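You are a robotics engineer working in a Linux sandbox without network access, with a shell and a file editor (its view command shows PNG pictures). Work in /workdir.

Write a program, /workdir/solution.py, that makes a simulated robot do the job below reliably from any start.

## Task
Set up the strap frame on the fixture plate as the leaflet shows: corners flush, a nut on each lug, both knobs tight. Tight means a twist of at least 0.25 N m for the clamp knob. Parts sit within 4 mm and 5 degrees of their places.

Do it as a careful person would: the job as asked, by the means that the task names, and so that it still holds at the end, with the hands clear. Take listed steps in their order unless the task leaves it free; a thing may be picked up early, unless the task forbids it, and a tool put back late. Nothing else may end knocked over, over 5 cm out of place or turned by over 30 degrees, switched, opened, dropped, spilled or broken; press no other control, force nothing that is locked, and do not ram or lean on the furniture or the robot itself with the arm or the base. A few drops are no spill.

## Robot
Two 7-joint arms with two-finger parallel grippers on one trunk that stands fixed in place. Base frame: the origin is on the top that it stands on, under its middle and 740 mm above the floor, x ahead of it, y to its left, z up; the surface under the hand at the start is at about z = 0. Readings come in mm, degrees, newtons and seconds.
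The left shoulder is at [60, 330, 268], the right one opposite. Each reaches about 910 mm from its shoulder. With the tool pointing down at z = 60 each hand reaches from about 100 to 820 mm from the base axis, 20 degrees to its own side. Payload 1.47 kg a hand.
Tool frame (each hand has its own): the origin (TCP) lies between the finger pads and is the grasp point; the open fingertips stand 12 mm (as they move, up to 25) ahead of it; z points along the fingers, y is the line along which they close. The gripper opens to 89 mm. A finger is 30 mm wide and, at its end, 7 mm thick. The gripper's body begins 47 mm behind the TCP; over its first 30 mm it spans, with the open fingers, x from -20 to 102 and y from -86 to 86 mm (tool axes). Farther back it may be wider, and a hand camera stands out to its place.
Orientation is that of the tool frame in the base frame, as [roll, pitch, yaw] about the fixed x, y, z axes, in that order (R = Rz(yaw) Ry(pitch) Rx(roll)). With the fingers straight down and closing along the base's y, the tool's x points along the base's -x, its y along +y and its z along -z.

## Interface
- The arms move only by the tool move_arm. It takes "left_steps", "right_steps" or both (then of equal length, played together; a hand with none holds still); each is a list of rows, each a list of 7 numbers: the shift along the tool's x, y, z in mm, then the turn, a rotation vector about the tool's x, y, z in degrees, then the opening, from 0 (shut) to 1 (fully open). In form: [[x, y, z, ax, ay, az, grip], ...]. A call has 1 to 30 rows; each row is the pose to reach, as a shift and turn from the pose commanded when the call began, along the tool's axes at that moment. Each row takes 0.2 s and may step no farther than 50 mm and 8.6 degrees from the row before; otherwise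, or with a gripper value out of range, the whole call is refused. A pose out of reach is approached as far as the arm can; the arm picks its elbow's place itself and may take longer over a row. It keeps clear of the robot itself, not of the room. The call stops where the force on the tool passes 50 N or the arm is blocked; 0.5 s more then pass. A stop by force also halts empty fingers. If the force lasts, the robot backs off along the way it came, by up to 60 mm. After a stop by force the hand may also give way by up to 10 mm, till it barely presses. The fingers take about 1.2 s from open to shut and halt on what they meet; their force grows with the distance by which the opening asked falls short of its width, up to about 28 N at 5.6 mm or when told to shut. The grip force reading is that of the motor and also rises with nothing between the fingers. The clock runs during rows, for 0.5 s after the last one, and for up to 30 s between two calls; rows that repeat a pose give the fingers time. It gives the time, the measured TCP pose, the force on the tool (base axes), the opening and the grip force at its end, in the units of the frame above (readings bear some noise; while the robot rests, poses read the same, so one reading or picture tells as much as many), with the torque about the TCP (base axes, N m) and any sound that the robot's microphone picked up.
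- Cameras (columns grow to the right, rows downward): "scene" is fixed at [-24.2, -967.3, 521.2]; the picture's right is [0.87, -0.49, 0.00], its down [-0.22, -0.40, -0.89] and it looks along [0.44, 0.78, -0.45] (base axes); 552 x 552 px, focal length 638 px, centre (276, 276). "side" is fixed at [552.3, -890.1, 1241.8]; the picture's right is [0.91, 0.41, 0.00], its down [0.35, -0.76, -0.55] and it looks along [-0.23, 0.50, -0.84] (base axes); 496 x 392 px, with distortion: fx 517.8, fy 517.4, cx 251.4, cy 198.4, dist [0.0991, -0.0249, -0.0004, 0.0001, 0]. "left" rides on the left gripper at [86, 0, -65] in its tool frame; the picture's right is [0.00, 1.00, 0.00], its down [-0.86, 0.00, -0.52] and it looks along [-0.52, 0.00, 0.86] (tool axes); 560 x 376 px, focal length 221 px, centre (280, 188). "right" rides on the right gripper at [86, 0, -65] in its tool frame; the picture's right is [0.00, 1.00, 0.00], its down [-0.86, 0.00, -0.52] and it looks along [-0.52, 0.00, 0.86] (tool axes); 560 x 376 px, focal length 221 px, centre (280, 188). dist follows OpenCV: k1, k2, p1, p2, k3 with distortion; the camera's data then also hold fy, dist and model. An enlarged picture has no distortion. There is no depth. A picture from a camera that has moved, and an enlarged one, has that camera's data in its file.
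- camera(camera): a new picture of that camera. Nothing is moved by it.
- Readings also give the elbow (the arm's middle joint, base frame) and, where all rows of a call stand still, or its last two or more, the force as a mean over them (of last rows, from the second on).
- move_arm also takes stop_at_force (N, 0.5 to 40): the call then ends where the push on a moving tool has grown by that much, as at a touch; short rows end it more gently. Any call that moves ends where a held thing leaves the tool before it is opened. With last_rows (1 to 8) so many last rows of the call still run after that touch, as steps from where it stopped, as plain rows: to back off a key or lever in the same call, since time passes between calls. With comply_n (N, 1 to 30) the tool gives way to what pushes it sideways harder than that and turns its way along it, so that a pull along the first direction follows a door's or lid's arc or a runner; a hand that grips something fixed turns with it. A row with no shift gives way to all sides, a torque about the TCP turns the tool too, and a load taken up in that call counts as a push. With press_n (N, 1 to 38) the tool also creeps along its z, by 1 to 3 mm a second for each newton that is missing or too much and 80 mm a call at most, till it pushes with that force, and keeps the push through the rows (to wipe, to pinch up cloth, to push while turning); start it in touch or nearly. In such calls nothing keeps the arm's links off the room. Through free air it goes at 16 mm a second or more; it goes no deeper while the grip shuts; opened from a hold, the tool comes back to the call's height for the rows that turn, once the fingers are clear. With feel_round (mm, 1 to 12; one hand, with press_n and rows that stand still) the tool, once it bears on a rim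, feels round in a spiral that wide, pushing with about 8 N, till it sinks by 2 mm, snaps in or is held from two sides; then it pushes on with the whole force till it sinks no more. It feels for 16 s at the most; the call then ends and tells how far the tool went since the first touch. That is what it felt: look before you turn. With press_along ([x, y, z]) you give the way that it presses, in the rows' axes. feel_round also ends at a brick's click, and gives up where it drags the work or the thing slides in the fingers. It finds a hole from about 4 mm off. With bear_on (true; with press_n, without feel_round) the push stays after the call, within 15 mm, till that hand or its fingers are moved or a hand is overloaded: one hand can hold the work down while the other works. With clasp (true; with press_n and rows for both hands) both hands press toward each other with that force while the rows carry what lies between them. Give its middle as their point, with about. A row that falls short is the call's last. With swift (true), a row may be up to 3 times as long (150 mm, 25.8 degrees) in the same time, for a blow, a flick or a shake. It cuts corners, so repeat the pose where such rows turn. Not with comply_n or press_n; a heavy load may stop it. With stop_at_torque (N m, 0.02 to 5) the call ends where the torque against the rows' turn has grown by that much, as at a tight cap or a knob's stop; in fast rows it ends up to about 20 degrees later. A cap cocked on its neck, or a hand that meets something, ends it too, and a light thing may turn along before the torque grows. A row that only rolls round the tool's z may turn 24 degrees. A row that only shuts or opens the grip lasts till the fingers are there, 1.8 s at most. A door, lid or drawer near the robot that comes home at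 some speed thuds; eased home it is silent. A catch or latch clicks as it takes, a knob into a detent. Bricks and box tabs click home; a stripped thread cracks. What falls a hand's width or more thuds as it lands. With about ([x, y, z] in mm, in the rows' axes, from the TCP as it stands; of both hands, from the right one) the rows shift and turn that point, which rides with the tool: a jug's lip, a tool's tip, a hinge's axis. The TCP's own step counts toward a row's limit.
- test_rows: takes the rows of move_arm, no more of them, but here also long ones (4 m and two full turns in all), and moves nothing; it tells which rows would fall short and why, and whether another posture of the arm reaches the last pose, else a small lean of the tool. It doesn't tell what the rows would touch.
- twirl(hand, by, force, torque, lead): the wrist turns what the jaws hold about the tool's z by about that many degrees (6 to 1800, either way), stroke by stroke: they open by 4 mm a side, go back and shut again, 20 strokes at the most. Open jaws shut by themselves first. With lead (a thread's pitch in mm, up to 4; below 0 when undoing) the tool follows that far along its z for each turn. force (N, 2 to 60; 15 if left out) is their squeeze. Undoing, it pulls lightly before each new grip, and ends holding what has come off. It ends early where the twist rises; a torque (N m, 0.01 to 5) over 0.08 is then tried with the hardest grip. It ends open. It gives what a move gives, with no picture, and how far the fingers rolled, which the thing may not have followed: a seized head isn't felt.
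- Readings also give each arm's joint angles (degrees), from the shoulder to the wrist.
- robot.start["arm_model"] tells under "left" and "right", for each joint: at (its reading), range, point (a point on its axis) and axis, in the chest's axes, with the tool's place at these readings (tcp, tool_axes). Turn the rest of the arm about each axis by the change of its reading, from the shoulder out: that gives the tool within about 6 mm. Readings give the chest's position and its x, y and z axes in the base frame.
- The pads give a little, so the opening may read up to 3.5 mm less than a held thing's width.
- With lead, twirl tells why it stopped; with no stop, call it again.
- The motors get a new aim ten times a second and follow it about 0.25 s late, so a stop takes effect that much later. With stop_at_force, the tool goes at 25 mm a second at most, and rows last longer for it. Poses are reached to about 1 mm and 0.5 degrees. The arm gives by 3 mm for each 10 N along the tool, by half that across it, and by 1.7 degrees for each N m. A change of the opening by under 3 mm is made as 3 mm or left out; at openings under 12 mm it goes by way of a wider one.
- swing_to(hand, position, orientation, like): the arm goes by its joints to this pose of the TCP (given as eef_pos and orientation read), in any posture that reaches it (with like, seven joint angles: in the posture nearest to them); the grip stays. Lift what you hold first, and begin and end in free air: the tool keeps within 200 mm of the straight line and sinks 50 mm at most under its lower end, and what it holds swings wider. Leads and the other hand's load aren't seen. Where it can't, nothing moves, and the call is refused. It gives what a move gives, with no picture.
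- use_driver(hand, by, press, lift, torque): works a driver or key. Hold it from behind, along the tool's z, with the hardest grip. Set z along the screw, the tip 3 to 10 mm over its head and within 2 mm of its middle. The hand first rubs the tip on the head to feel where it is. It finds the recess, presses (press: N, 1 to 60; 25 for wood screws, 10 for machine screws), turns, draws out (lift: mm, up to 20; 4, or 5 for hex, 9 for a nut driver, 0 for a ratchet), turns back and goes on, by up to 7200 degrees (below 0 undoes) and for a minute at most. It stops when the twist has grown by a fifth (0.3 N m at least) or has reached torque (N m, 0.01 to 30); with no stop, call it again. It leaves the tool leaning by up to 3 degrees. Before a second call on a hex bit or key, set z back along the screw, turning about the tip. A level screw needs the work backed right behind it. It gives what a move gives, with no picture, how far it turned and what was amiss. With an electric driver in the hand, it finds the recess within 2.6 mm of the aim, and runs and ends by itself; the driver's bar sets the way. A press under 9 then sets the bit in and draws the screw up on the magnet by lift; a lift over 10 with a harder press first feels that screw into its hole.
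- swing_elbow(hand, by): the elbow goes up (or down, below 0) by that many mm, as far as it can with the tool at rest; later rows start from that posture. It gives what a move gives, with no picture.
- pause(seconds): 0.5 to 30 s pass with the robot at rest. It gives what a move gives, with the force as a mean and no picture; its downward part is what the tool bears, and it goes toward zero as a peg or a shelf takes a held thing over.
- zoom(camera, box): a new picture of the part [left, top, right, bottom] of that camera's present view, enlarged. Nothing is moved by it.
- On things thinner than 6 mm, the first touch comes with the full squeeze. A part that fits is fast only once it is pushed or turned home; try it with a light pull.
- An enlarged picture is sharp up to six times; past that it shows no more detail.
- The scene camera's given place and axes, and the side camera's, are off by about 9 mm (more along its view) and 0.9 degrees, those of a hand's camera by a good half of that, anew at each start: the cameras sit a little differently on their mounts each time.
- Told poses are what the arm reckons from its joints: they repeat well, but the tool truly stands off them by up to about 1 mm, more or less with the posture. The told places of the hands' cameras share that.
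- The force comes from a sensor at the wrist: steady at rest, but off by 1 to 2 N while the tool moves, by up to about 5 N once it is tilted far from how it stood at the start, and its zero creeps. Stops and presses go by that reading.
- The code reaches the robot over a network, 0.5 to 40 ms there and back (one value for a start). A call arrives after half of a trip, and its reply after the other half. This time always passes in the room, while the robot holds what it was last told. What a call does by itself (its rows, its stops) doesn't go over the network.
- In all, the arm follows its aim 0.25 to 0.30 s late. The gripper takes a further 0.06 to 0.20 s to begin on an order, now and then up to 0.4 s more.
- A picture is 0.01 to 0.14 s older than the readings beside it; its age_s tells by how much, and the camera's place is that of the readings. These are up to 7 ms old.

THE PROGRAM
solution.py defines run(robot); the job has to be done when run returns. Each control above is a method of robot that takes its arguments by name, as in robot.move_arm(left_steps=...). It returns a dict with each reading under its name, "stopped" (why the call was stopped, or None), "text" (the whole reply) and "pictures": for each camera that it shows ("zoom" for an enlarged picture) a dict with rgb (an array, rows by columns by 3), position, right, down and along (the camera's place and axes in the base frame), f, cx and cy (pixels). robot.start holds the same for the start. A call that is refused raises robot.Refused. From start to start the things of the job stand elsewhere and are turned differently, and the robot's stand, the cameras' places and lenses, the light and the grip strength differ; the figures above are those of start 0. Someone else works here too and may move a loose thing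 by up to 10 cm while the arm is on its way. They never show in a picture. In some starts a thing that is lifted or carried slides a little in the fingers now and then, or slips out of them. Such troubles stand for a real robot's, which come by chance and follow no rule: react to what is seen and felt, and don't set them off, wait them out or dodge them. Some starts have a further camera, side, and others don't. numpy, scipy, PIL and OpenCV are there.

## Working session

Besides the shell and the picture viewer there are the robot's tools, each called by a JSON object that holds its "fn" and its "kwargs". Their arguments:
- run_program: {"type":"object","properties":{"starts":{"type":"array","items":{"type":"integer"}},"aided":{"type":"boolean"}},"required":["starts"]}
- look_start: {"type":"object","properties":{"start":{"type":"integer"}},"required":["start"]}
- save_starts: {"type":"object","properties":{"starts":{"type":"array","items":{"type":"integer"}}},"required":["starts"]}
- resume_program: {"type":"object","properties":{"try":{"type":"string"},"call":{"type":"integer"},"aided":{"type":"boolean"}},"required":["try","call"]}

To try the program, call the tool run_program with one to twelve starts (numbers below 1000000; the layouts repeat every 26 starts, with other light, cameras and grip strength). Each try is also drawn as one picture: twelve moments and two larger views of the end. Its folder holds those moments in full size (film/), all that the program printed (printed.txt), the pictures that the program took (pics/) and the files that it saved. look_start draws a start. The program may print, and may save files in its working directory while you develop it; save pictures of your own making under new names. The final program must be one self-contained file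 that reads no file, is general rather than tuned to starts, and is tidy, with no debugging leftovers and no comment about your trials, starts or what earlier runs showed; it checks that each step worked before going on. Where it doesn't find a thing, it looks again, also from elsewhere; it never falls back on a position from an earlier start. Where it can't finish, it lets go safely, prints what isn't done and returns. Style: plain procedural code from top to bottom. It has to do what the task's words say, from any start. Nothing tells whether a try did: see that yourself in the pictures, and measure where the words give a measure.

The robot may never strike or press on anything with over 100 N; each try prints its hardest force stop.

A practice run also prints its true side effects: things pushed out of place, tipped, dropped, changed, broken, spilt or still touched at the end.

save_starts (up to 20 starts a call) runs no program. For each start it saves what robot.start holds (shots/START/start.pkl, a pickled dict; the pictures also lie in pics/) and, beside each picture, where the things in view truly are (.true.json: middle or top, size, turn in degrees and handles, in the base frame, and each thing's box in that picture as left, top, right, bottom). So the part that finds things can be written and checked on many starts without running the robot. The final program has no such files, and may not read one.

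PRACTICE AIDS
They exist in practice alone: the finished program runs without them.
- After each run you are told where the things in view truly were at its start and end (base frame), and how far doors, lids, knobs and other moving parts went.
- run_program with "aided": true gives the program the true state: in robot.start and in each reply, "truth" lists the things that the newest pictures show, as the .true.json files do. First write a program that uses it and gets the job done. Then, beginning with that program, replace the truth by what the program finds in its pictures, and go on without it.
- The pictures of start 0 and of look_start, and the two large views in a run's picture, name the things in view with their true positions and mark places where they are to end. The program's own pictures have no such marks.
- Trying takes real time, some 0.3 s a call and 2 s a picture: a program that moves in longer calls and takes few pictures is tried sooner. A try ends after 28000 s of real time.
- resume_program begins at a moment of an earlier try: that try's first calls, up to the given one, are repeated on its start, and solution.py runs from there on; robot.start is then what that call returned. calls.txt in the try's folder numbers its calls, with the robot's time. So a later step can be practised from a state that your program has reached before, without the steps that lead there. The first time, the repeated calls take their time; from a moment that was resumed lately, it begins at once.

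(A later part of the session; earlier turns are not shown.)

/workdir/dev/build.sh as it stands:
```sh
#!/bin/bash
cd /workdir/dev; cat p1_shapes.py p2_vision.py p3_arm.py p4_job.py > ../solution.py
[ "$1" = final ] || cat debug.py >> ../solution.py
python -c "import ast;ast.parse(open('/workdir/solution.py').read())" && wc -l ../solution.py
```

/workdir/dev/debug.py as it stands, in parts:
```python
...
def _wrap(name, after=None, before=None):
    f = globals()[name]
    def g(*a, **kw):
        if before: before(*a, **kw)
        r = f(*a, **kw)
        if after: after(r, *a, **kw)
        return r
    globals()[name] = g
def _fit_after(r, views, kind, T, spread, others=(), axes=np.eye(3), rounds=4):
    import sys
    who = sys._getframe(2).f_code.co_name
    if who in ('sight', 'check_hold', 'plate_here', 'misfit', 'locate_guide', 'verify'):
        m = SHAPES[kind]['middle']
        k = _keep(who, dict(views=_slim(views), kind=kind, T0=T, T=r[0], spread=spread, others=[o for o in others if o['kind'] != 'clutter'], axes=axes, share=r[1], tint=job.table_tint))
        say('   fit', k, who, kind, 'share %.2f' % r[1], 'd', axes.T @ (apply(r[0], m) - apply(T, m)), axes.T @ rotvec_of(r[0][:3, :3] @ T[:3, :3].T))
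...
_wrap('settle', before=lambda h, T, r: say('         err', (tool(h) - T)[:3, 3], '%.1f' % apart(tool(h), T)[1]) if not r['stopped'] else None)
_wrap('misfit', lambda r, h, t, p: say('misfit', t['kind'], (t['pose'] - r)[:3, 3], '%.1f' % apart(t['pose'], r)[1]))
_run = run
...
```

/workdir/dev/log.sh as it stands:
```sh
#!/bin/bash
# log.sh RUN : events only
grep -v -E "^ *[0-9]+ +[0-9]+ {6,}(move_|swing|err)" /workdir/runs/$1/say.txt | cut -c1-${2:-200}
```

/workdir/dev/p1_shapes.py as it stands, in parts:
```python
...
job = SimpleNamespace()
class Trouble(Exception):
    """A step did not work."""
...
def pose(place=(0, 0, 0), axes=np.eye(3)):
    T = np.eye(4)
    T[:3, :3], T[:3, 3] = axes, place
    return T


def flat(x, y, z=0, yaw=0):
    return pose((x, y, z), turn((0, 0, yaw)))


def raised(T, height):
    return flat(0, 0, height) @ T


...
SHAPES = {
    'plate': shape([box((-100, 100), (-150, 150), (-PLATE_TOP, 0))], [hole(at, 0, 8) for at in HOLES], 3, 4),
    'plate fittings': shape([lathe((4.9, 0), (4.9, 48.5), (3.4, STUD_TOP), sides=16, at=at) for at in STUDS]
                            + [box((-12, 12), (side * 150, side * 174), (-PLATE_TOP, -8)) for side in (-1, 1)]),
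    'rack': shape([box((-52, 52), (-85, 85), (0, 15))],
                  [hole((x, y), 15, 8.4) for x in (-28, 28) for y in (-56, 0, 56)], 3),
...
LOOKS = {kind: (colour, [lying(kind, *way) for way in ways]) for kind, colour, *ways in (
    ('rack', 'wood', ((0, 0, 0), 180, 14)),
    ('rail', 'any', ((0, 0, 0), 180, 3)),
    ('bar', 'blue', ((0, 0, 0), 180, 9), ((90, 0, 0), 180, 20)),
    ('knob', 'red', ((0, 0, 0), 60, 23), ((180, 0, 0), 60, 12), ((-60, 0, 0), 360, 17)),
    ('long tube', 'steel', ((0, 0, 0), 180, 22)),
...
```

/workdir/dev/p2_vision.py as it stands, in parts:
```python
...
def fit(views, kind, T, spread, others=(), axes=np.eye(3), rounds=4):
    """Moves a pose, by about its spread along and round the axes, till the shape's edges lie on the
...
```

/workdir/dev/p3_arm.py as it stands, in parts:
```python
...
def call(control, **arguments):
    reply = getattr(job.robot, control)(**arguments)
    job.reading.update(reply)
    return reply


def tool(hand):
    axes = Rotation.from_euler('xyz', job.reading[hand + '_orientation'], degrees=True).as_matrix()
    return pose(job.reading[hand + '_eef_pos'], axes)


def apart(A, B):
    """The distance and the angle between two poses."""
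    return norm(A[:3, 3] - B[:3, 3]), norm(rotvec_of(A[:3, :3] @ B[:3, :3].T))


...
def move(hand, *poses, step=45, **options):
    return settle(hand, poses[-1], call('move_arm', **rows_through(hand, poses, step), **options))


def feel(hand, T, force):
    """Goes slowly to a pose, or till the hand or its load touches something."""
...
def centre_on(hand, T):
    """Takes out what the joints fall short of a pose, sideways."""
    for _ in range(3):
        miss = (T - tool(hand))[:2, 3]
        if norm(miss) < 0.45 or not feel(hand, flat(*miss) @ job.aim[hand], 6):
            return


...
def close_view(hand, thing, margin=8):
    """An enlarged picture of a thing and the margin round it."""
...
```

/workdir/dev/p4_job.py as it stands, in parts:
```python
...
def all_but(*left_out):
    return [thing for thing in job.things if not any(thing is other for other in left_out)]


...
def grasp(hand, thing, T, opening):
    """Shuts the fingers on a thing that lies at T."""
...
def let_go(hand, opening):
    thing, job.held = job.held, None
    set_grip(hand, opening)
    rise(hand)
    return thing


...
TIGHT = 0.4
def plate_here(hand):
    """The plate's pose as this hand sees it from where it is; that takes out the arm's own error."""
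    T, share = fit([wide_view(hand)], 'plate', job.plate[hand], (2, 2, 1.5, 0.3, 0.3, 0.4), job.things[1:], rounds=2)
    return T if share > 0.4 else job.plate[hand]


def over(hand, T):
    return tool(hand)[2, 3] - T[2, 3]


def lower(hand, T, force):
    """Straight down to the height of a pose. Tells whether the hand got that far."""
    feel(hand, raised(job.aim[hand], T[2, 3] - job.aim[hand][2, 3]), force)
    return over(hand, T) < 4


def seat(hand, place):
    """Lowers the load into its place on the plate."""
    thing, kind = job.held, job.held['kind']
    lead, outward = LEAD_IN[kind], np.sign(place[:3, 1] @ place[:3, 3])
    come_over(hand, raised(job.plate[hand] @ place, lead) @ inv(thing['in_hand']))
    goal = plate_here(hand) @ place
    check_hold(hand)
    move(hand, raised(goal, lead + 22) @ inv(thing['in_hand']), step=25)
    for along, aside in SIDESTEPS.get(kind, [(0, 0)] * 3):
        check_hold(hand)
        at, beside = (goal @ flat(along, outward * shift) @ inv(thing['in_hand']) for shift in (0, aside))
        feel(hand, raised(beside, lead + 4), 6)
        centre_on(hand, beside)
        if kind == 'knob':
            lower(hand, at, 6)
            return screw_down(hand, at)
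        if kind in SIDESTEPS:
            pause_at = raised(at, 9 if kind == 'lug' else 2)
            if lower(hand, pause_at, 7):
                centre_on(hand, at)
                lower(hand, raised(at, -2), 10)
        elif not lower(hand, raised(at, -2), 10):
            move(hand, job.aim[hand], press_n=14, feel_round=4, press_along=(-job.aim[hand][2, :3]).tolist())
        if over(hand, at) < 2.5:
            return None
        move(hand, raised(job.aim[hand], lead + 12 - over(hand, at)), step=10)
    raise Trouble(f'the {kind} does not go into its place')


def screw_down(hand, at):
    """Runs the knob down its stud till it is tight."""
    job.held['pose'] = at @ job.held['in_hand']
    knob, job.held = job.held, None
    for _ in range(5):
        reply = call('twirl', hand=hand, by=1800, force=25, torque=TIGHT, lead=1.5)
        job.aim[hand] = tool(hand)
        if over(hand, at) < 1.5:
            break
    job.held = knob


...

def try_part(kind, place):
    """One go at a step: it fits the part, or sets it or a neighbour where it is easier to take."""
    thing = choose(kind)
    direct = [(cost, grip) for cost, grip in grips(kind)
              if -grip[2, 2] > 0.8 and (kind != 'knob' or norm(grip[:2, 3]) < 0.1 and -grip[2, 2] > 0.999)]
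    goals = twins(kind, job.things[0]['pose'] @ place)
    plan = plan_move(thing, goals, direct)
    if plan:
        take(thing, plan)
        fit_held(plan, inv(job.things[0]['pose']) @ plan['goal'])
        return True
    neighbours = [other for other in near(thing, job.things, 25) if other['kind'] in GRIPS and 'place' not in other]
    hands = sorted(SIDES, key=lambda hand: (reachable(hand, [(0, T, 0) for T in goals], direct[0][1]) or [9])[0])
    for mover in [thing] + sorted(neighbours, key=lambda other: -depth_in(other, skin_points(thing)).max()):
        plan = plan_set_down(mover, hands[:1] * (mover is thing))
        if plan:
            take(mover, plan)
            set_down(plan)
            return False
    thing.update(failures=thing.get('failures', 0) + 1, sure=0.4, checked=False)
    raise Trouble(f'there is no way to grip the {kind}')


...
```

View /workdir/m1.png

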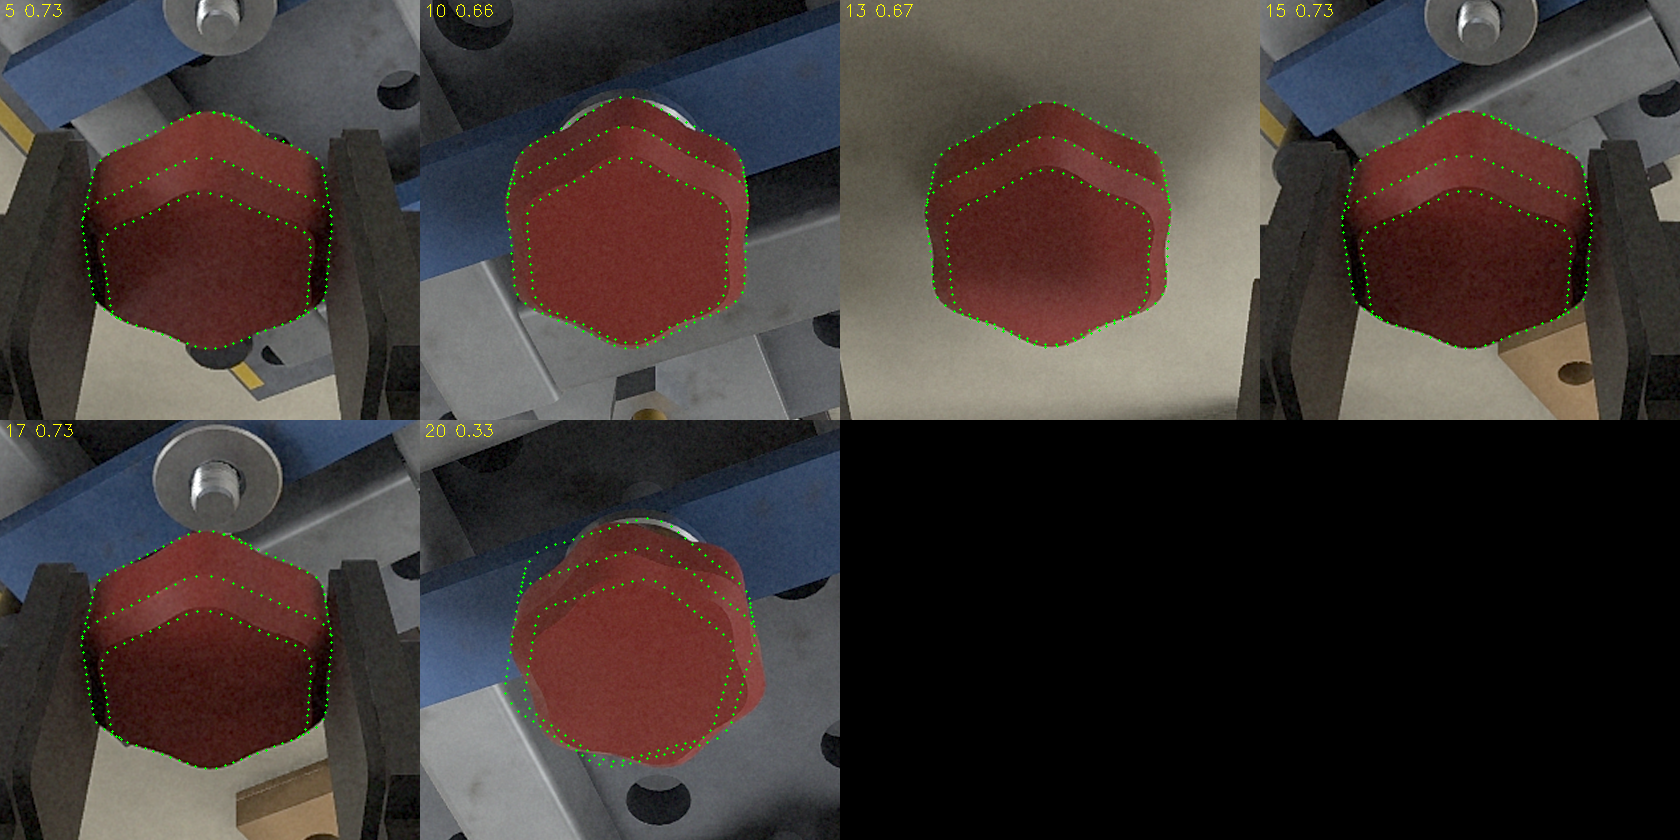

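```bash
cd /workdir; rm dev/resume.txt; python - <<'E'
p4='dev/p4_job.py'
s=open(p4).read()
a=s.index('def screw_down'); b=s.index('def try_part')
s=s[:a]+'''def screw_down(hand, lowest):
    """Runs the knob in the fingers down its stud. Tells whether it has become tight."""
    for _ in range(5):
        reply = call('twirl', hand=hand, by=1800, force=25, torque=TIGHT, lead=1.5)
        job.aim[hand] = tool(hand)
        if reply['stopped'] or tool(hand)[2, 3] < lowest:
            break
    return 'rose to the torque' in str(reply['stopped'])


def inspect(hand, thing, place):
    """Sets a part's pose to where a picture shows it, at or near its place. Gives that place's own pose."""
    kind, goal = thing['kind'], plate_here(hand) @ place
    thing['pose'], period = goal, LOOKS[kind][1][0][1]
    view, sway = close_view(hand, thing, 10), min(10, 300 / SHAPES[kind]['radius'])
    spread = (3, 3, 0, 0, 0, sway) if 'tube' in kind else (0.7, 0.7, 5, 0, 0, sway)
    T, share = max((fit([view], kind, goal @ flat(0, 0, 0, yaw), spread, all_but(thing))
                    for yaw in ((0, 20, -20) if period == 60 else (0,))), key=lambda found: found[1])
    if share < 0.35:
        thing['sure'] = 0
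        raise Trouble(f'the {kind} is not to be seen in its place')
    thing['pose'] = pose(T[:3, 3], goal[:3, :3]) if kind == 'knob' or period == 1 else T
    return goal


def fit_held(plan, place):
    """Seats the load, lets go and looks; a part that is not quite home is taken again and brought there."""
    hand, thing, kind = plan['hand'], job.held, job.held['kind']
    seat(hand, place)
    for more in (2, 1, 0):
        job.held = None
        tight = kind != 'knob' or screw_down(hand, (job.plate[hand] @ place @ plan['grip'])[2, 3] - 4)
        left_at = tool(hand)
        let_go(hand, plan['release'])
        goal = inspect(hand, thing, place)
        distance, angle = apart(thing['pose'], goal)
        if tight and distance < (1.3 if more and 'tube' in kind else 3) and angle < (2 if more else 3.5):
            thing.update(place=place, pose=job.things[0]['pose'] @ place)
            return
        if more:
            home = goal @ inv(thing['pose']) @ left_at
            move(hand, raised(left_at, 50), step=25)
            feel(hand, raised(left_at, 0.5), 4)
            centre_on(hand, left_at)
            grasp(hand, thing, thing['pose'], plan['release'])
            if kind != 'knob':
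                feel(hand, raised(home, 1), 8)
                centre_on(hand, home)
                lower(hand, raised(home, -1), 8)
    thing['sure'] = 0
    raise Trouble(f'the {kind} does not sit in its place')


'''+s[b:]
s=s.replace('''            lower(hand, at, 6)
            return screw_down(hand, at)
''','''            lower(hand, at, 6)
            return
''').replace('''        if over(hand, at) < 2.5:
            return None
''','''        if over(hand, at) < 2.5:
            return
''')
open(p4,'w').write(s)
s=open('dev/debug.py').read().replace("'misfit', 'locate_guide'","'inspect', '<genexpr>'").replace("_wrap('misfit'","_wrap('inspect'").replace("who in ('sight'","sys._getframe(3).f_code.co_name != 'find' and who in ('sight'")
open('dev/debug.py','w').write(s)
E
dev/build.sh
```

```text
1543 ../solution.py
```

{"fn": "run_program", "kwargs": {"starts": [0,3,4,5,6,7,8,9,10,11,12]}}

```text
start 0: the program ran to its end; ended at 408 s after 234 calls; force stops 0; side effects: none; picture: runs/015_start0/film.png
truly, at the start (base frame, mm): stop pin middle [518.0, -474.0, 21.0], turned 152.0 degrees; stop pin middle [166.0, -380.0, 21.0], turned 32.0 degrees; stop pin middle [111.0, -239.0, 21.0], turned -64.0 degrees; stop pin middle [85.0, -447.0, 21.0], turned -146.0 degrees; locating pin middle [269.0, -565.0, 24.0], turned -17.0 degrees; strap lug middle [411.0, -352.0, 18.0], turned -90.0 degrees; weld nut middle [355.0, -325.0, 5.0], turned 120.0 degrees; long frame tube middle [248.0, 184.0, 13.0], turned -90.0 degrees; short frame tube middle [403.0, 197.0, 13.0], turned 45.0 degrees; clamp bar middle [432.0, 92.0, 5.0], turned 50.0 degrees; thick washer middle [411.0, -472.0, 18.0], turned -90.0 degrees; locating pin middle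 [492.0, -366.0, 24.0], turned -65.0 degrees; strap lug middle [411.0, -414.0, 18.0], turned -90.0 degrees; weld nut middle [455.0, -188.0, 5.0], turned -83.0 degrees; long frame tube middle [446.0, 280.0, 13.0], turned -172.0 degrees; short frame tube middle [91.0, -49.0, 13.0], turned -149.0 degrees
truly, at the end (base frame, mm): stop pin middle [406.0, -45.0, 27.0], turned -145.0 degrees; stop pin middle [256.0, -45.0, 27.0], turned 115.0 degrees; stop pin middle [99.0, -181.0, 13.0], turned -157.0 degrees; stop pin middle [406.0, -195.0, 27.0], turned -46.0 degrees; locating pin middle [269.0, -565.0, 24.0], turned -17.0 degrees; strap lug middle [411.0, -352.0, 18.0], turned -90.0 degrees; weld nut middle [355.0, -325.0, 5.0], turned 120.0 degrees; long frame tube middle [248.0, 184.0, 13.0], turned -90.0 degrees; short frame tube middle [403.0, 197.0, 13.0], turned 45.0 degrees; clamp bar middle [432.0, 92.0, 5.0], turned 50.0 degrees; thick washer middle [411.0, -472.0, 18.0], turned -90.0 degrees; locating pin middle [492.0, -366.0, 24.0], turned -65.0 degrees; strap lug middle [411.0, -414.0, 18.0], turned -90.0 degrees; weld nut middle [455.0, -188.0, 5.0], turned -83.0 degrees; long frame tube middle [446.0, 280.0, 13.0], turned -172.0 degrees; short frame tube middle [91.0, -49.0, 13.0], turned -149.0 degrees
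Trying again: the stop pin has slipped out of the fingers.
Trying again: there is no way to grip the stop pin.
Trying again: the right arm has no way to its rest.
Trying again: the right arm has no way to its rest.
dev limit

start 3: the program ran to its end; ended at 476 s after 305 calls; force stops 0; side effects: none; picture: runs/015_start3/film.png
truly, at the start (base frame, mm): stop pin middle [474.0, -273.0, 12.0], turned 86.0 degrees; stop pin middle [216.0, -196.0, 21.0], turned -44.0 degrees; stop pin middle [496.0, -479.0, 21.0], turned -11.0 degrees; stop pin middle [111.0, -186.0, 21.0], turned 93.0 degrees; locating pin middle [491.0, -125.0, 24.0], turned 72.0 degrees; strap lug middle [411.0, -352.0, 18.0], turned -90.0 degrees; weld nut middle [154.0, -180.0, 5.0], turned -126.0 degrees; long frame tube middle [103.0, 218.0, 13.0], turned -166.0 degrees; short frame tube middle [526.0, 173.0, 13.0], turned -81.0 degrees; clamp bar middle [406.0, 223.0, 5.0], turned 20.0 degrees; thick washer middle [411.0, -472.0, 18.0], turned -90.0 degrees; locating pin middle [627.0, -435.0, 24.0], turned 44.0 degrees; strap lug middle [411.0, -414.0, 18.0], turned -90.0 degrees; weld nut middle [478.0, -411.0, 5.0], turned -22.0 degrees; long frame tube middle [410.0, 337.0, 13.0], turned 178.0 degrees; short frame tube middle [161.0, 19.0, 13.0], turned -175.0 degrees
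truly, at the end (base frame, mm): stop pin middle [474.0, -273.0, 12.0], turned 86.0 degrees; stop pin middle [256.0, -45.0, 27.0], turned 49.0 degrees; stop pin middle [406.0, -45.0, 27.0], turned 56.0 degrees; stop pin middle [406.0, -195.0, 27.0], turned 30.0 degrees; locating pin middle [491.0, -125.0, 24.0], turned 72.0 degrees; strap lug middle [411.0, -352.0, 18.0], turned -90.0 degrees; weld nut middle [154.0, -180.0, 5.0], turned -126.0 degrees; long frame tube middle [103.0, 218.0, 13.0], turned -166.0 degrees; short frame tube middle [526.0, 173.0, 13.0], turned -81.0 degrees; clamp bar middle [406.0, 223.0, 5.0], turned 20.0 degrees; thick washer middle [411.0, -472.0, 18.0], turned -90.0 degrees; locating pin middle [627.0, -435.0, 24.0], turned 44.0 degrees; strap lug middle [411.0, -414.0, 18.0], turned -90.0 degrees; weld nut middle [478.0, -411.0, 5.0], turned -22.0 degrees; long frame tube middle [410.0, 337.0, 13.0], turned 178.0 degrees; short frame tube middle [161.0, 19.0, 13.0], turned -175.0 degrees
Trying again: the left arm does not reach there.
Trying again: the left arm does not reach there.
Trying again: the left arm does not reach there.
Trying again: there is no way to grip the stop pin.
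Trying again: there is no way to grip the stop pin.
dev limit

start 4: the program did not end by itself; ended at 101 s after 100 calls; force stops 0; side effects: none; picture: runs/015_start4/film.png
truly, at the start (base frame, mm): stop pin middle [196.0, -153.0, 21.0], turned -138.0 degrees; stop pin middle [276.0, -256.0, 21.0], turned 94.0 degrees; stop pin middle [303.0, -314.0, 21.0], turned -65.0 degrees; stop pin middle [161.0, 113.0, 21.0], turned -100.0 degrees; locating pin middle [561.0, -196.0, 24.0], turned -167.0 degrees; strap lug middle [411.0, -52.0, 18.0], turned -90.0 degrees; weld nut middle [576.0, -49.0, 5.0], turned -68.0 degrees; long frame tube middle [166.0, 490.0, 13.0], turned 128.0 degrees; short frame tube middle [473.0, 556.0, 13.0], turned 85.0 degrees; clamp bar middle [410.0, 484.0, 5.0], turned 77.0 degrees; thick washer middle [411.0, -172.0, 18.0], turned -90.0 degrees; locating pin middle [191.0, -212.0, 24.0], turned 116.0 degrees; strap lug middle [411.0, -114.0, 18.0], turned -90.0 degrees; weld nut middle [355.0, -3.0, 5.0], turned 115.0 degrees; long frame tube middle [272.0, 470.0, 13.0], turned -92.0 degrees; short frame tube middle [381.0, 682.0, 13.0], turned -10.0 degrees
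truly, at the end (base frame, mm): stop pin middle [196.0, -153.0, 21.0], turned -138.0 degrees; stop pin middle [276.0, -256.0, 21.0], turned 94.0 degrees; stop pin middle [303.0, -314.0, 21.0], turned -65.0 degrees; stop pin middle [161.0, 113.0, 21.0], turned -100.0 degrees; locating pin middle [561.0, -196.0, 24.0], turned -167.0 degrees; strap lug middle [411.0, -52.0, 18.0], turned -90.0 degrees; weld nut middle [576.0, -49.0, 5.0], turned -68.0 degrees; long frame tube middle [166.0, 490.0, 13.0], turned 128.0 degrees; short frame tube middle [473.0, 556.0, 13.0], turned 85.0 degrees; clamp bar middle [410.0, 484.0, 5.0], turned 77.0 degrees; thick washer middle [411.0, -172.0, 18.0], turned -90.0 degrees; locating pin middle [191.0, -212.0, 24.0], turned 116.0 degrees; strap lug middle [411.0, -114.0, 18.0], turned -90.0 degrees; weld nut middle [355.0, -3.0, 5.0], turned 115.0 degrees; long frame tube middle [272.0, 470.0, 13.0], turned -92.0 degrees; short frame tube middle [381.0, 682.0, 13.0], turned -10.0 degrees

start 5: the simulator could not run this start; take another

start 6: the program ran to its end; ended at 497 s after 323 calls; force stops 0; side effects: none; picture: runs/015_start6/film.png
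truly, at the start (base frame, mm): stop pin middle [541.0, -300.0, 21.0], turned -125.0 degrees; stop pin middle [500.0, -107.0, 21.0], turned 117.0 degrees; stop pin middle [170.0, -360.0, 21.0], turned -91.0 degrees; stop pin middle [532.0, -502.0, 21.0], turned -100.0 degrees; locating pin middle [130.0, -108.0, 24.0], turned 162.0 degrees; strap lug middle [411.0, -252.0, 18.0], turned -90.0 degrees; weld nut middle [142.0, -68.0, 5.0], turned 160.0 degrees; long frame tube middle [96.0, 168.0, 13.0], turned -154.0 degrees; short frame tube middle [487.0, 363.0, 13.0], turned 77.0 degrees; clamp bar middle [489.0, 270.0, 5.0], turned -104.0 degrees; thick washer middle [411.0, -372.0, 18.0], turned -90.0 degrees; locating pin middle [134.0, 54.0, 24.0], turned -176.0 degrees; strap lug middle [411.0, -314.0, 18.0], turned -90.0 degrees; weld nut middle [513.0, -231.0, 5.0], turned -105.0 degrees; long frame tube middle [307.0, 267.0, 13.0], turned -82.0 degrees; short frame tube middle [408.0, 352.0, 13.0], turned 3.0 degrees
truly, at the end (base frame, mm): stop pin middle [256.0, 55.0, 27.0], turned -70.0 degrees; stop pin middle [256.0, -95.0, 27.0], turned 120.0 degrees; stop pin middle [406.0, 55.0, 27.0], turned -8.0 degrees; stop pin middle [406.0, -95.0, 27.0], turned -52.0 degrees; locating pin middle [356.0, 105.0, 28.0], turned -153.0 degrees; strap lug middle [411.0, -252.0, 18.0], turned -90.0 degrees; weld nut middle [142.0, -68.0, 5.0], turned 160.0 degrees; long frame tube middle [96.0, 168.0, 13.0], turned -154.0 degrees; short frame tube middle [487.0, 363.0, 13.0], turned 77.0 degrees; clamp bar middle [489.0, 270.0, 5.0], turned -104.0 degrees; thick washer middle [411.0, -372.0, 18.0], turned -90.0 degrees; locating pin middle [306.0, -145.0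, 28.0], turned 128.0 degrees; strap lug middle [411.0, -314.0, 18.0], turned -90.0 degrees; weld nut middle [513.0, -231.0, 5.0], turned -105.0 degrees; long frame tube middle [307.0, 267.0, 13.0], turned -82.0 degrees; short frame tube middle [408.0, 352.0, 13.0], turned 3.0 degrees
Trying again: the right arm does not reach there.
Trying again: the left arm does not reach there.
Trying again: the right arm does not reach there.
Trying again: the right arm does not reach there.
Trying again: the left arm does not reach there.
dev limit

start 7: the simulator could not run this start; take another

start 8: the program did not end by itself; ended at 102 s after 98 calls; force stops 0; side effects: none; picture: runs/015_start8/film.png
truly, at the start (base frame, mm): stop pin middle [150.0, -272.0, 21.0], turned -34.0 degrees; stop pin middle [489.0, -208.0, 21.0], turned 175.0 degrees; stop pin middle [262.0, -12.0, 21.0], turned 35.0 degrees; stop pin middle [114.0, -97.0, 21.0], turned -10.0 degrees; locating pin middle [156.0, 156.0, 24.0], turned -169.0 degrees; strap lug middle [411.0, -52.0, 18.0], turned -90.0 degrees; weld nut middle [553.0, -93.0, 5.0], turned -76.0 degrees; long frame tube middle [81.0, 491.0, 13.0], turned 131.0 degrees; short frame tube middle [346.0, 492.0, 13.0], turned -83.0 degrees; clamp bar middle [495.0, 184.0, 5.0], turned 39.0 degrees; thick washer middle [411.0, -172.0, 18.0], turned -90.0 degrees; locating pin middle [331.0, -327.0, 24.0], turned 51.0 degrees; strap lug middle [411.0, -114.0, 18.0], turned -90.0 degrees; weld nut middle [476.0, 73.0, 5.0], turned 155.0 degrees; long frame tube middle [227.0, 462.0, 13.0], turned -87.0 degrees; short frame tube middle [447.0, 456.0, 13.0], turned -14.0 degrees
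truly, at the end (base frame, mm): stop pin middle [150.0, -272.0, 21.0], turned -34.0 degrees; stop pin middle [489.0, -208.0, 21.0], turned 175.0 degrees; stop pin middle [262.0, -12.0, 21.0], turned 35.0 degrees; stop pin middle [114.0, -97.0, 21.0], turned -10.0 degrees; locating pin middle [156.0, 156.0, 24.0], turned -169.0 degrees; strap lug middle [411.0, -52.0, 18.0], turned -90.0 degrees; weld nut middle [553.0, -93.0, 5.0], turned -76.0 degrees; long frame tube middle [81.0, 491.0, 13.0], turned 131.0 degrees; short frame tube middle [346.0, 492.0, 13.0], turned -83.0 degrees; clamp bar middle [495.0, 184.0, 5.0], turned 39.0 degrees; thick washer middle [411.0, -172.0, 18.0], turned -90.0 degrees; locating pin middle [331.0, -327.0, 24.0], turned 51.0 degrees; strap lug middle [411.0, -114.0, 18.0], turned -90.0 degrees; weld nut middle [476.0, 73.0, 5.0], turned 155.0 degrees; long frame tube middle [227.0, 462.0, 13.0], turned -87.0 degrees; short frame tube middle [447.0, 456.0, 13.0], turned -14.0 degrees

start 9: the program did not end by itself; ended at 108 s after 101 calls; force stops 0; side effects: none; picture: runs/015_start9/film.png
truly, at the start (base frame, mm): stop pin middle [168.0, -11.0, 21.0], turned -131.0 degrees; stop pin middle [212.0, 152.0, 21.0], turned 155.0 degrees; stop pin middle [511.0, -374.0, 21.0], turned -73.0 degrees; stop pin middle [153.0, -138.0, 21.0], turned -97.0 degrees; locating pin middle [551.0, -228.0, 24.0], turned -168.0 degrees; strap lug middle [411.0, -102.0, 18.0], turned -90.0 degrees; weld nut middle [172.0, 83.0, 5.0], turned -73.0 degrees; long frame tube middle [175.0, 403.0, 13.0], turned 110.0 degrees; short frame tube middle [557.0, 538.0, 13.0], turned 91.0 degrees; clamp bar middle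 [427.0, 434.0, 5.0], turned -123.0 degrees; thick washer middle [411.0, -222.0, 18.0], turned -90.0 degrees; locating pin middle [232.0, -54.0, 24.0], turned 123.0 degrees; strap lug middle [411.0, -164.0, 18.0], turned -90.0 degrees; weld nut middle [141.0, -63.0, 5.0], turned 59.0 degrees; long frame tube middle [258.0, 523.0, 13.0], turned 88.0 degrees; short frame tube middle [508.0, 121.0, 13.0], turned 160.0 degrees
truly, at the end (base frame, mm): stop pin middle [168.0, -11.0, 21.0], turned -131.0 degrees; stop pin middle [212.0, 152.0, 21.0], turned 155.0 degrees; stop pin middle [511.0, -374.0, 21.0], turned -73.0 degrees; stop pin middle [153.0, -138.0, 21.0], turned -97.0 degrees; locating pin middle [551.0, -228.0, 24.0], turned -168.0 degrees; strap lug middle [411.0, -102.0, 18.0], turned -90.0 degrees; weld nut middle [172.0, 83.0, 5.0], turned -73.0 degrees; long frame tube middle [175.0, 403.0, 13.0], turned 110.0 degrees; short frame tube middle [557.0, 538.0, 13.0], turned 91.0 degrees; clamp bar middle [427.0, 434.0, 5.0], turned -123.0 degrees; thick washer middle [411.0, -222.0, 18.0], turned -90.0 degrees; locating pin middle [232.0, -54.0, 24.0], turned 123.0 degrees; strap lug middle [411.0, -164.0, 18.0], turned -90.0 degrees; weld nut middle [141.0, -63.0, 5.0], turned 59.0 degrees; long frame tube middle [258.0, 523.0, 13.0], turned 88.0 degrees; short frame tube middle [508.0, 121.0, 13.0], turned 160.0 degrees

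start 10: the program did not end by itself; ended at 100 s after 100 calls; force stops 0; side effects: none; picture: runs/015_start10/film.png
truly, at the start (base frame, mm): stop pin middle [140.0, 15.0, 21.0], turned -143.0 degrees; stop pin middle [387.0, -304.0, 21.0], turned 134.0 degrees; stop pin middle [163.0, -122.0, 21.0], turned 13.0 degrees; stop pin middle [476.0, 75.0, 12.0], turned 89.0 degrees; locating pin middle [134.0, 65.0, 24.0], turned 129.0 degrees; strap lug middle [411.0, -52.0, 18.0], turned -90.0 degrees; weld nut middle [576.0, -156.0, 5.0], turned -109.0 degrees; long frame tube middle [450.0, 617.0, 13.0], turned -112.0 degrees; short frame tube middle [296.0, 421.0, 13.0], turned 136.0 degrees; clamp bar middle [434.0, 472.0, 5.0], turned -81.0 degrees; thick washer middle [411.0, -172.0, 18.0], turned -90.0 degrees; locating pin middle [180.0, 79.0, 24.0], turned 10.0 degrees; strap lug middle [410.0, -122.0, 18.0], turned -91.0 degrees; weld nut middle [516.0, 66.0, 5.0], turned 79.0 degrees; long frame tube middle [450.0, 361.0, 13.0], turned -25.0 degrees; short frame tube middle [504.0, 151.0, 13.0], turned 81.0 degrees
truly, at the end (base frame, mm): stop pin middle [140.0, 15.0, 21.0], turned -143.0 degrees; stop pin middle [387.0, -304.0, 21.0], turned 134.0 degrees; stop pin middle [163.0, -122.0, 21.0], turned 13.0 degrees; stop pin middle [476.0, 75.0, 12.0], turned 89.0 degrees; locating pin middle [134.0, 65.0, 24.0], turned 129.0 degrees; strap lug middle [411.0, -52.0, 18.0], turned -90.0 degrees; weld nut middle [576.0, -156.0, 5.0], turned -109.0 degrees; long frame tube middle [450.0, 617.0, 13.0], turned -112.0 degrees; short frame tube middle [296.0, 421.0, 13.0], turned 136.0 degrees; clamp bar middle [434.0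, 472.0, 5.0], turned -81.0 degrees; thick washer middle [411.0, -172.0, 18.0], turned -90.0 degrees; locating pin middle [180.0, 79.0, 24.0], turned 10.0 degrees; strap lug middle [410.0, -122.0, 18.0], turned -91.0 degrees; weld nut middle [516.0, 66.0, 5.0], turned 79.0 degrees; long frame tube middle [450.0, 361.0, 13.0], turned -25.0 degrees; short frame tube middle [504.0, 151.0, 13.0], turned 81.0 degrees

start 11: the program ran to its end; ended at 852 s after 662 calls; force stops 0; side effects: none; picture: runs/015_start11/film.png
truly, at the start (base frame, mm): stop pin middle [216.0, -370.0, 21.0], turned 132.0 degrees; stop pin middle [437.0, -426.0, 21.0], turned -166.0 degrees; stop pin middle [585.0, -186.0, 21.0], turned 81.0 degrees; stop pin middle [39.0, -111.0, 21.0], turned 25.0 degrees; locating pin middle [215.0, -120.0, 24.0], turned -125.0 degrees; strap lug middle [410.0, -151.0, 18.0], turned -90.0 degrees; weld nut middle [527.0, 76.0, 5.0], turned -77.0 degrees; long frame tube middle [169.0, 141.0, 13.0], turned -99.0 degrees; short frame tube middle [238.0, 480.0, 13.0], turned 177.0 degrees; clamp bar middle [597.0, 412.0, 5.0], turned -166.0 degrees; thick washer middle [411.0, -272.0, 18.0], turned -90.0 degrees; locating pin middle [520.0, -345.0, 24.0], turned 93.0 degrees; strap lug middle [411.0, -214.0, 18.0], turned -90.0 degrees; weld nut middle [476.0, 71.0, 5.0], turned -160.0 degrees; long frame tube middle [368.0, 410.0, 13.0], turned -93.0 degrees; short frame tube middle [240.0, 300.0, 13.0], turned 37.0 degrees
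truly, at the end (base frame, mm): stop pin middle [406.0, 155.0, 27.0], turned 162.0 degrees; stop pin middle [406.0, 5.0, 27.0], turned -103.0 degrees; stop pin middle [256.0, 155.0, 27.0], turned 134.0 degrees; stop pin middle [256.0, 5.0, 27.0], turned 36.0 degrees; locating pin middle [306.0, -45.0, 28.0], turned -123.0 degrees; strap lug middle [455.0, -146.0, 7.0], turned -83.0 degrees; weld nut middle [527.0, 76.0, 5.0], turned -77.0 degrees; long frame tube middle [381.0, 80.0, 31.0], turned -90.0 degrees; short frame tube middle [331.0, 170.0, 31.0], turned 90.0 degrees; clamp bar middle [597.0, 412.0, 5.0], turned -166.0 degrees; thick washer middle [411.0, -272.0, 18.0], turned -90.0 degrees; locating pin middle [356.0, 205.0, 28.0], turned 150.0 degrees; strap lug middle [356.0, 206.0, 21.0], turned -90.0 degrees; weld nut middle [476.0, 71.0, 5.0], turned -160.0 degrees; long frame tube middle [281.0, 79.0, 31.0], turned 90.0 degrees; short frame tube middle [331.0, -11.0, 31.0], turned 90.0 degrees
Trying again: the fingers did not close on the lug.
Trying again: the fingers did not close on the lug.
Trying again: there is no way to grip the lug.
Trying again: there is no way to grip the lug.
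Trying again: there is no way to grip the lug.
dev limit

start 12: the simulator could not run this start; take another
```

```bash
cd /workdir; free -m; cat /sys/fs/cgroup/memory.max /sys/fs/cgroup/memory.peak 2>/dev/null; cat /sys/fs/cgroup/memory.events 2>/dev/null; df -h /workdir | tail -1; du -sh runs; ls runs | grep 015; for s in 4 8 9 10; do echo == $s; cat runs/015_start$s/printed.txt | tail -3; tail -2 runs/015_start$s/say.txt | cut -c1-150; tail -1 runs/015_start$s/calls.txt; done; ps aux --sort=-rss | head -5 | cut -c1-200
```

```text
               total        used        free      shared  buff/cache   available
Mem:            3984         290        3784          13          68        3694
Swap:              0           0           0
/dev/vda        252G  4.9G   77G   7% /
3.5G	runs
015_start0
015_start10
015_start11
015_start12
015_start3
015_start4
015_start5
015_start6
015_start7
015_start8
015_start9
== 4
  99    97          err [0.2 0.2 0.2] 0.1
 100    98 calibrate 7 [331.8 179.1 18.0|y0.0 L0.0] [ 2.1  3.1 -2.1] 2
100 101.2 s zoom
== 8
  97   143          err [-0.   0.2 -0.2] 0.1
  98   145 calibrate 7 [331.0 178.5 18.0|y0.0 L0.0] [ 3. -3.  6.] 2
98 101.6 s zoom
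== 9
 100   146          err [-0.1 -0.4 -0.3] 0.2
 101   835 calibrate 8 [329.9 129.6 17.9|y-0.1 L0.0] [ 3.1 -3.4  3.3] 2
101 108.0 s zoom
== 10
  99    96          err [-0.2 -0.3  0.1] 0.1
 100    97 calibrate 7 [330.2 181.4 18.0|y0.1 L0.0] [-6.   0.7  2.5] 2
100 100.3 s zoom
USER       PID %CPU %MEM    VSZ   RSS TTY      STAT START   TIME COMMAND
root         1  0.3  0.3  65404 13328 ?        S<Ll 05:14   1:14 /process_api --firecracker-init --addr 0.0.0.0:2024 --max-ws-buffer-size 32768 --block-local-connections --log-vsock-port 5002 --contro
agent     4019  0.0  0.1   7112  4216 ?        R    11:15   0:00 ps aux --sort=-rss
agent     4021  0.0  0.0   7696  3408 ?        S    11:15   0:00 cut -c1-200
```

```bash
cd /workdir; for s in 0 3 6 11; do echo "== $s"; dev/log.sh 015_start$s 230 | grep -E "TROUBLE|NO ROUTE|test_rows|REFUSED|find|plan .*None" | cut -c1-250 | awk '!(/None/ && n++>3)'; done
```

```text
== 0
 139  1193 TROUBLE the stop pin has slipped out of the fingers
 231  1399 find stop pin 4 ['0.76 [107.9 -199.4 12.5|y-246.8 L90.0]'] 37
 231  1400 plan stop pin [107.9 -199.4 12.5|y-246.8 L90.0] -> [256.0 -194.5 6.2|y-0.0 L0.0] None
 231  1401 plan stop pin [107.9 -199.4 12.5|y-246.8 L90.0] -> [100.0 -160.0 0.0|y0.0 L0.0] None
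 231  1402 plan stop pin [107.9 -199.4 12.5|y-246.8 L90.0] -> [25.0 -190.0 0.0|y0.0 L0.0] None
 231  1403 plan stop pin [107.9 -199.4 12.5|y-246.8 L90.0] -> [-25.0 -125.0 0.0|y0.0 L0.0] None
 231  1405 TROUBLE there is no way to grip the stop pin
 232  1413    NO ROUTE right [119.9 -699.9 348.1|y10.0 L0.0]
 232  1413 TROUBLE the right arm has no way to its rest
 233  1414    NO ROUTE right [316.8 -232.7 296.2|y55.0 L38.0]
 233  1414    NO ROUTE right [308.3 -228.3 296.2|y75.0 L38.0]
 233  1415    NO ROUTE right [391.5 -209.2 296.2|y55.0 L38.0]
 233  1415    NO ROUTE right [323.2 -539.7 296.2|y35.0 L38.0]
 233  1416    NO ROUTE right [316.8 -532.7 296.2|y55.0 L38.0]
 233  1416    NO ROUTE right [326.9 -548.6 296.2|y15.0 L38.0]
 233  1417    NO ROUTE right [411.0 -550.4 303.3|y-145.0 L27.0]
 233  1417    NO ROUTE right [422.2 -562.2 303.3|y-125.0 L27.0]
 233  1418    NO ROUTE right [404.5 -535.5 303.3|y-165.0 L27.0]
 233  1418    NO ROUTE right [361.0 -270.4 303.3|y-145.0 L27.0]
 233  1419    NO ROUTE right [372.2 -282.2 303.3|y-125.0 L27.0]
 233  1419    NO ROUTE right [354.5 -255.5 303.3|y-165.0 L27.0]
 234  1423    NO ROUTE right [119.9 -699.9 348.1|y10.0 L0.0]
 234  1423 TROUBLE the right arm has no way to its rest
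== 3
 161  1249    REFUSED swing_to it found no way there; nothing moved
 164  1253    REFUSED swing_to it found no way there; nothing moved
 167  1256    REFUSED swing_to it found no way there; nothing moved
 167  1257    NO ROUTE left [217.6 -191.2 150.0|y72.2 L0.0]
 167  1257 TROUBLE the left arm does not reach there
 168  1266    REFUSED swing_to it found no way there; nothing moved
 171  1269    REFUSED swing_to it found no way there; nothing moved
 174  1272    REFUSED swing_to it found no way there; nothing moved
 174  1272    NO ROUTE left [218.8 -191.7 150.0|y57.2 L0.0]
 174  1272 TROUBLE the left arm does not reach there
 175  1282    REFUSED swing_to it found no way there; nothing moved
 178  1284    REFUSED swing_to it found no way there; nothing moved
 181  1287    REFUSED swing_to it found no way there; nothing moved
 181  1287    NO ROUTE left [219.8 -192.6 150.0|y42.2 L0.0]
 181  1287 TROUBLE the left arm does not reach there
 243  1376 find stop pin 4 ['0.72 [452.3 -270.7 12.5|y-3.7 L90.0]'] 35
 243  1377 plan stop pin [452.3 -270.7 12.5|y-3.7 L90.0] -> [255.7 -194.7 5.9|y0.0 L0.0] None
 243  1379 plan stop pin [452.3 -270.7 12.5|y-3.7 L90.0] -> [345.0 130.0 0.0|y0.0 L0.0] None
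 243  1380 plan stop pin [452.3 -270.7 12.5|y-3.7 L90.0] -> [265.0 105.0 0.0|y0.0 L0.0] None
 243  1382 plan stop pin [452.3 -270.7 12.5|y-3.7 L90.0] -> [420.0 95.0 0.0|y0.0 L0.0] None
 243  1384 TROUBLE there is no way to grip the stop pin
 274  1429 find stop pin 4 ['0.73 [452.3 -270.8 12.5|y-4.1 L90.0]'] 36
 274  1437 TROUBLE there is no way to grip the stop pin
 305  1481 find stop pin 4 ['0.72 [452.3 -270.8 12.5|y-3.7 L90.0]'] 37
 305  1488 TROUBLE there is no way to grip the stop pin
== 6
 274  1376    REFUSED swing_to it found no way there; nothing moved
 279  1379    REFUSED swing_to it found no way there; nothing moved
 279  1379    NO ROUTE right [52.5 145.3 150.0|y25.7 L34.0]
 279  1379 TROUBLE the right arm does not reach there
 286  1417    NO ROUTE left [52.5 145.3 150.0|y25.7 L34.0]
 286  1417 TROUBLE the left arm does not reach there
 294  1457    REFUSED swing_to it found no way there; nothing moved
 295  1457    REFUSED swing_to it found no way there; nothing moved
 298  1459    REFUSED swing_to it found no way there; nothing moved
 301  1460    REFUSED swing_to it found no way there; nothing moved
 306  1464    REFUSED swing_to it found no way there; nothing moved
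 311  1469    REFUSED swing_to it found no way there; nothing moved
 311  1469    NO ROUTE right [52.5 145.3 150.0|y-154.3 L34.0]
 311  1469 TROUBLE the right arm does not reach there
 316  1505    REFUSED swing_to it found no way there; nothing moved
 316  1506    NO ROUTE right [37.7 138.2 150.0|y25.7 L24.0]
 316  1506 TROUBLE the right arm does not reach there
 323  1548    NO ROUTE left [58.4 148.1 150.0|y-154.3 L34.0]
 323  1548 TROUBLE the left arm does not reach there
 323  1572    NO ROUTE left [37.7 138.2 150.0|y25.7 L24.0]
 323  1572 TROUBLE the left arm does not reach there
== 11
 485  1709 TROUBLE the fingers did not close on the lug
 515  1741 find lug 4 ['0.58 [433.1 -147.4 10.8|y-180.2 L10.3]'] 117
 526  1756 TROUBLE the fingers did not close on the lug
 556  1790 find lug 4 ['0.67 [454.5 -144.5 4.4|y7.0 L7.6]'] 120
 556  1791 plan lug [454.5 -144.5 4.4|y7.0 L7.6] -> [306.3 -43.9 17.8|y0.1 L0.0] None
 556  1791 plan lug [454.5 -144.5 4.4|y7.0 L7.6] -> [145.0 -40.0 0.0|y0.0 L0.0] None
 556  1792 plan lug [454.5 -144.5 4.4|y7.0 L7.6] -> [-80.0 -110.0 0.0|y0.0 L0.0] None
 556  1792 plan lug [454.5 -144.5 4.4|y7.0 L7.6] -> [-80.0 110.0 0.0|y0.0 L0.0] None
 575  1825 TROUBLE there is no way to grip the lug
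 604  1857 find lug 4 ['0.72 [454.7 -144.5 3.9|y6.7 L8.2]'] 125
 604  1859 TROUBLE there is no way to grip the lug
 633  1893 find lug 4 ['0.72 [454.6 -144.3 3.5|y6.8 L8.4]'] 126
 633  1895 TROUBLE there is no way to grip the lug
 662  1928 find lug 4 ['0.72 [454.6 -144.4 3.5|y6.8 L8.5]'] 127
 662  1930 TROUBLE there is no way to grip the lug
```

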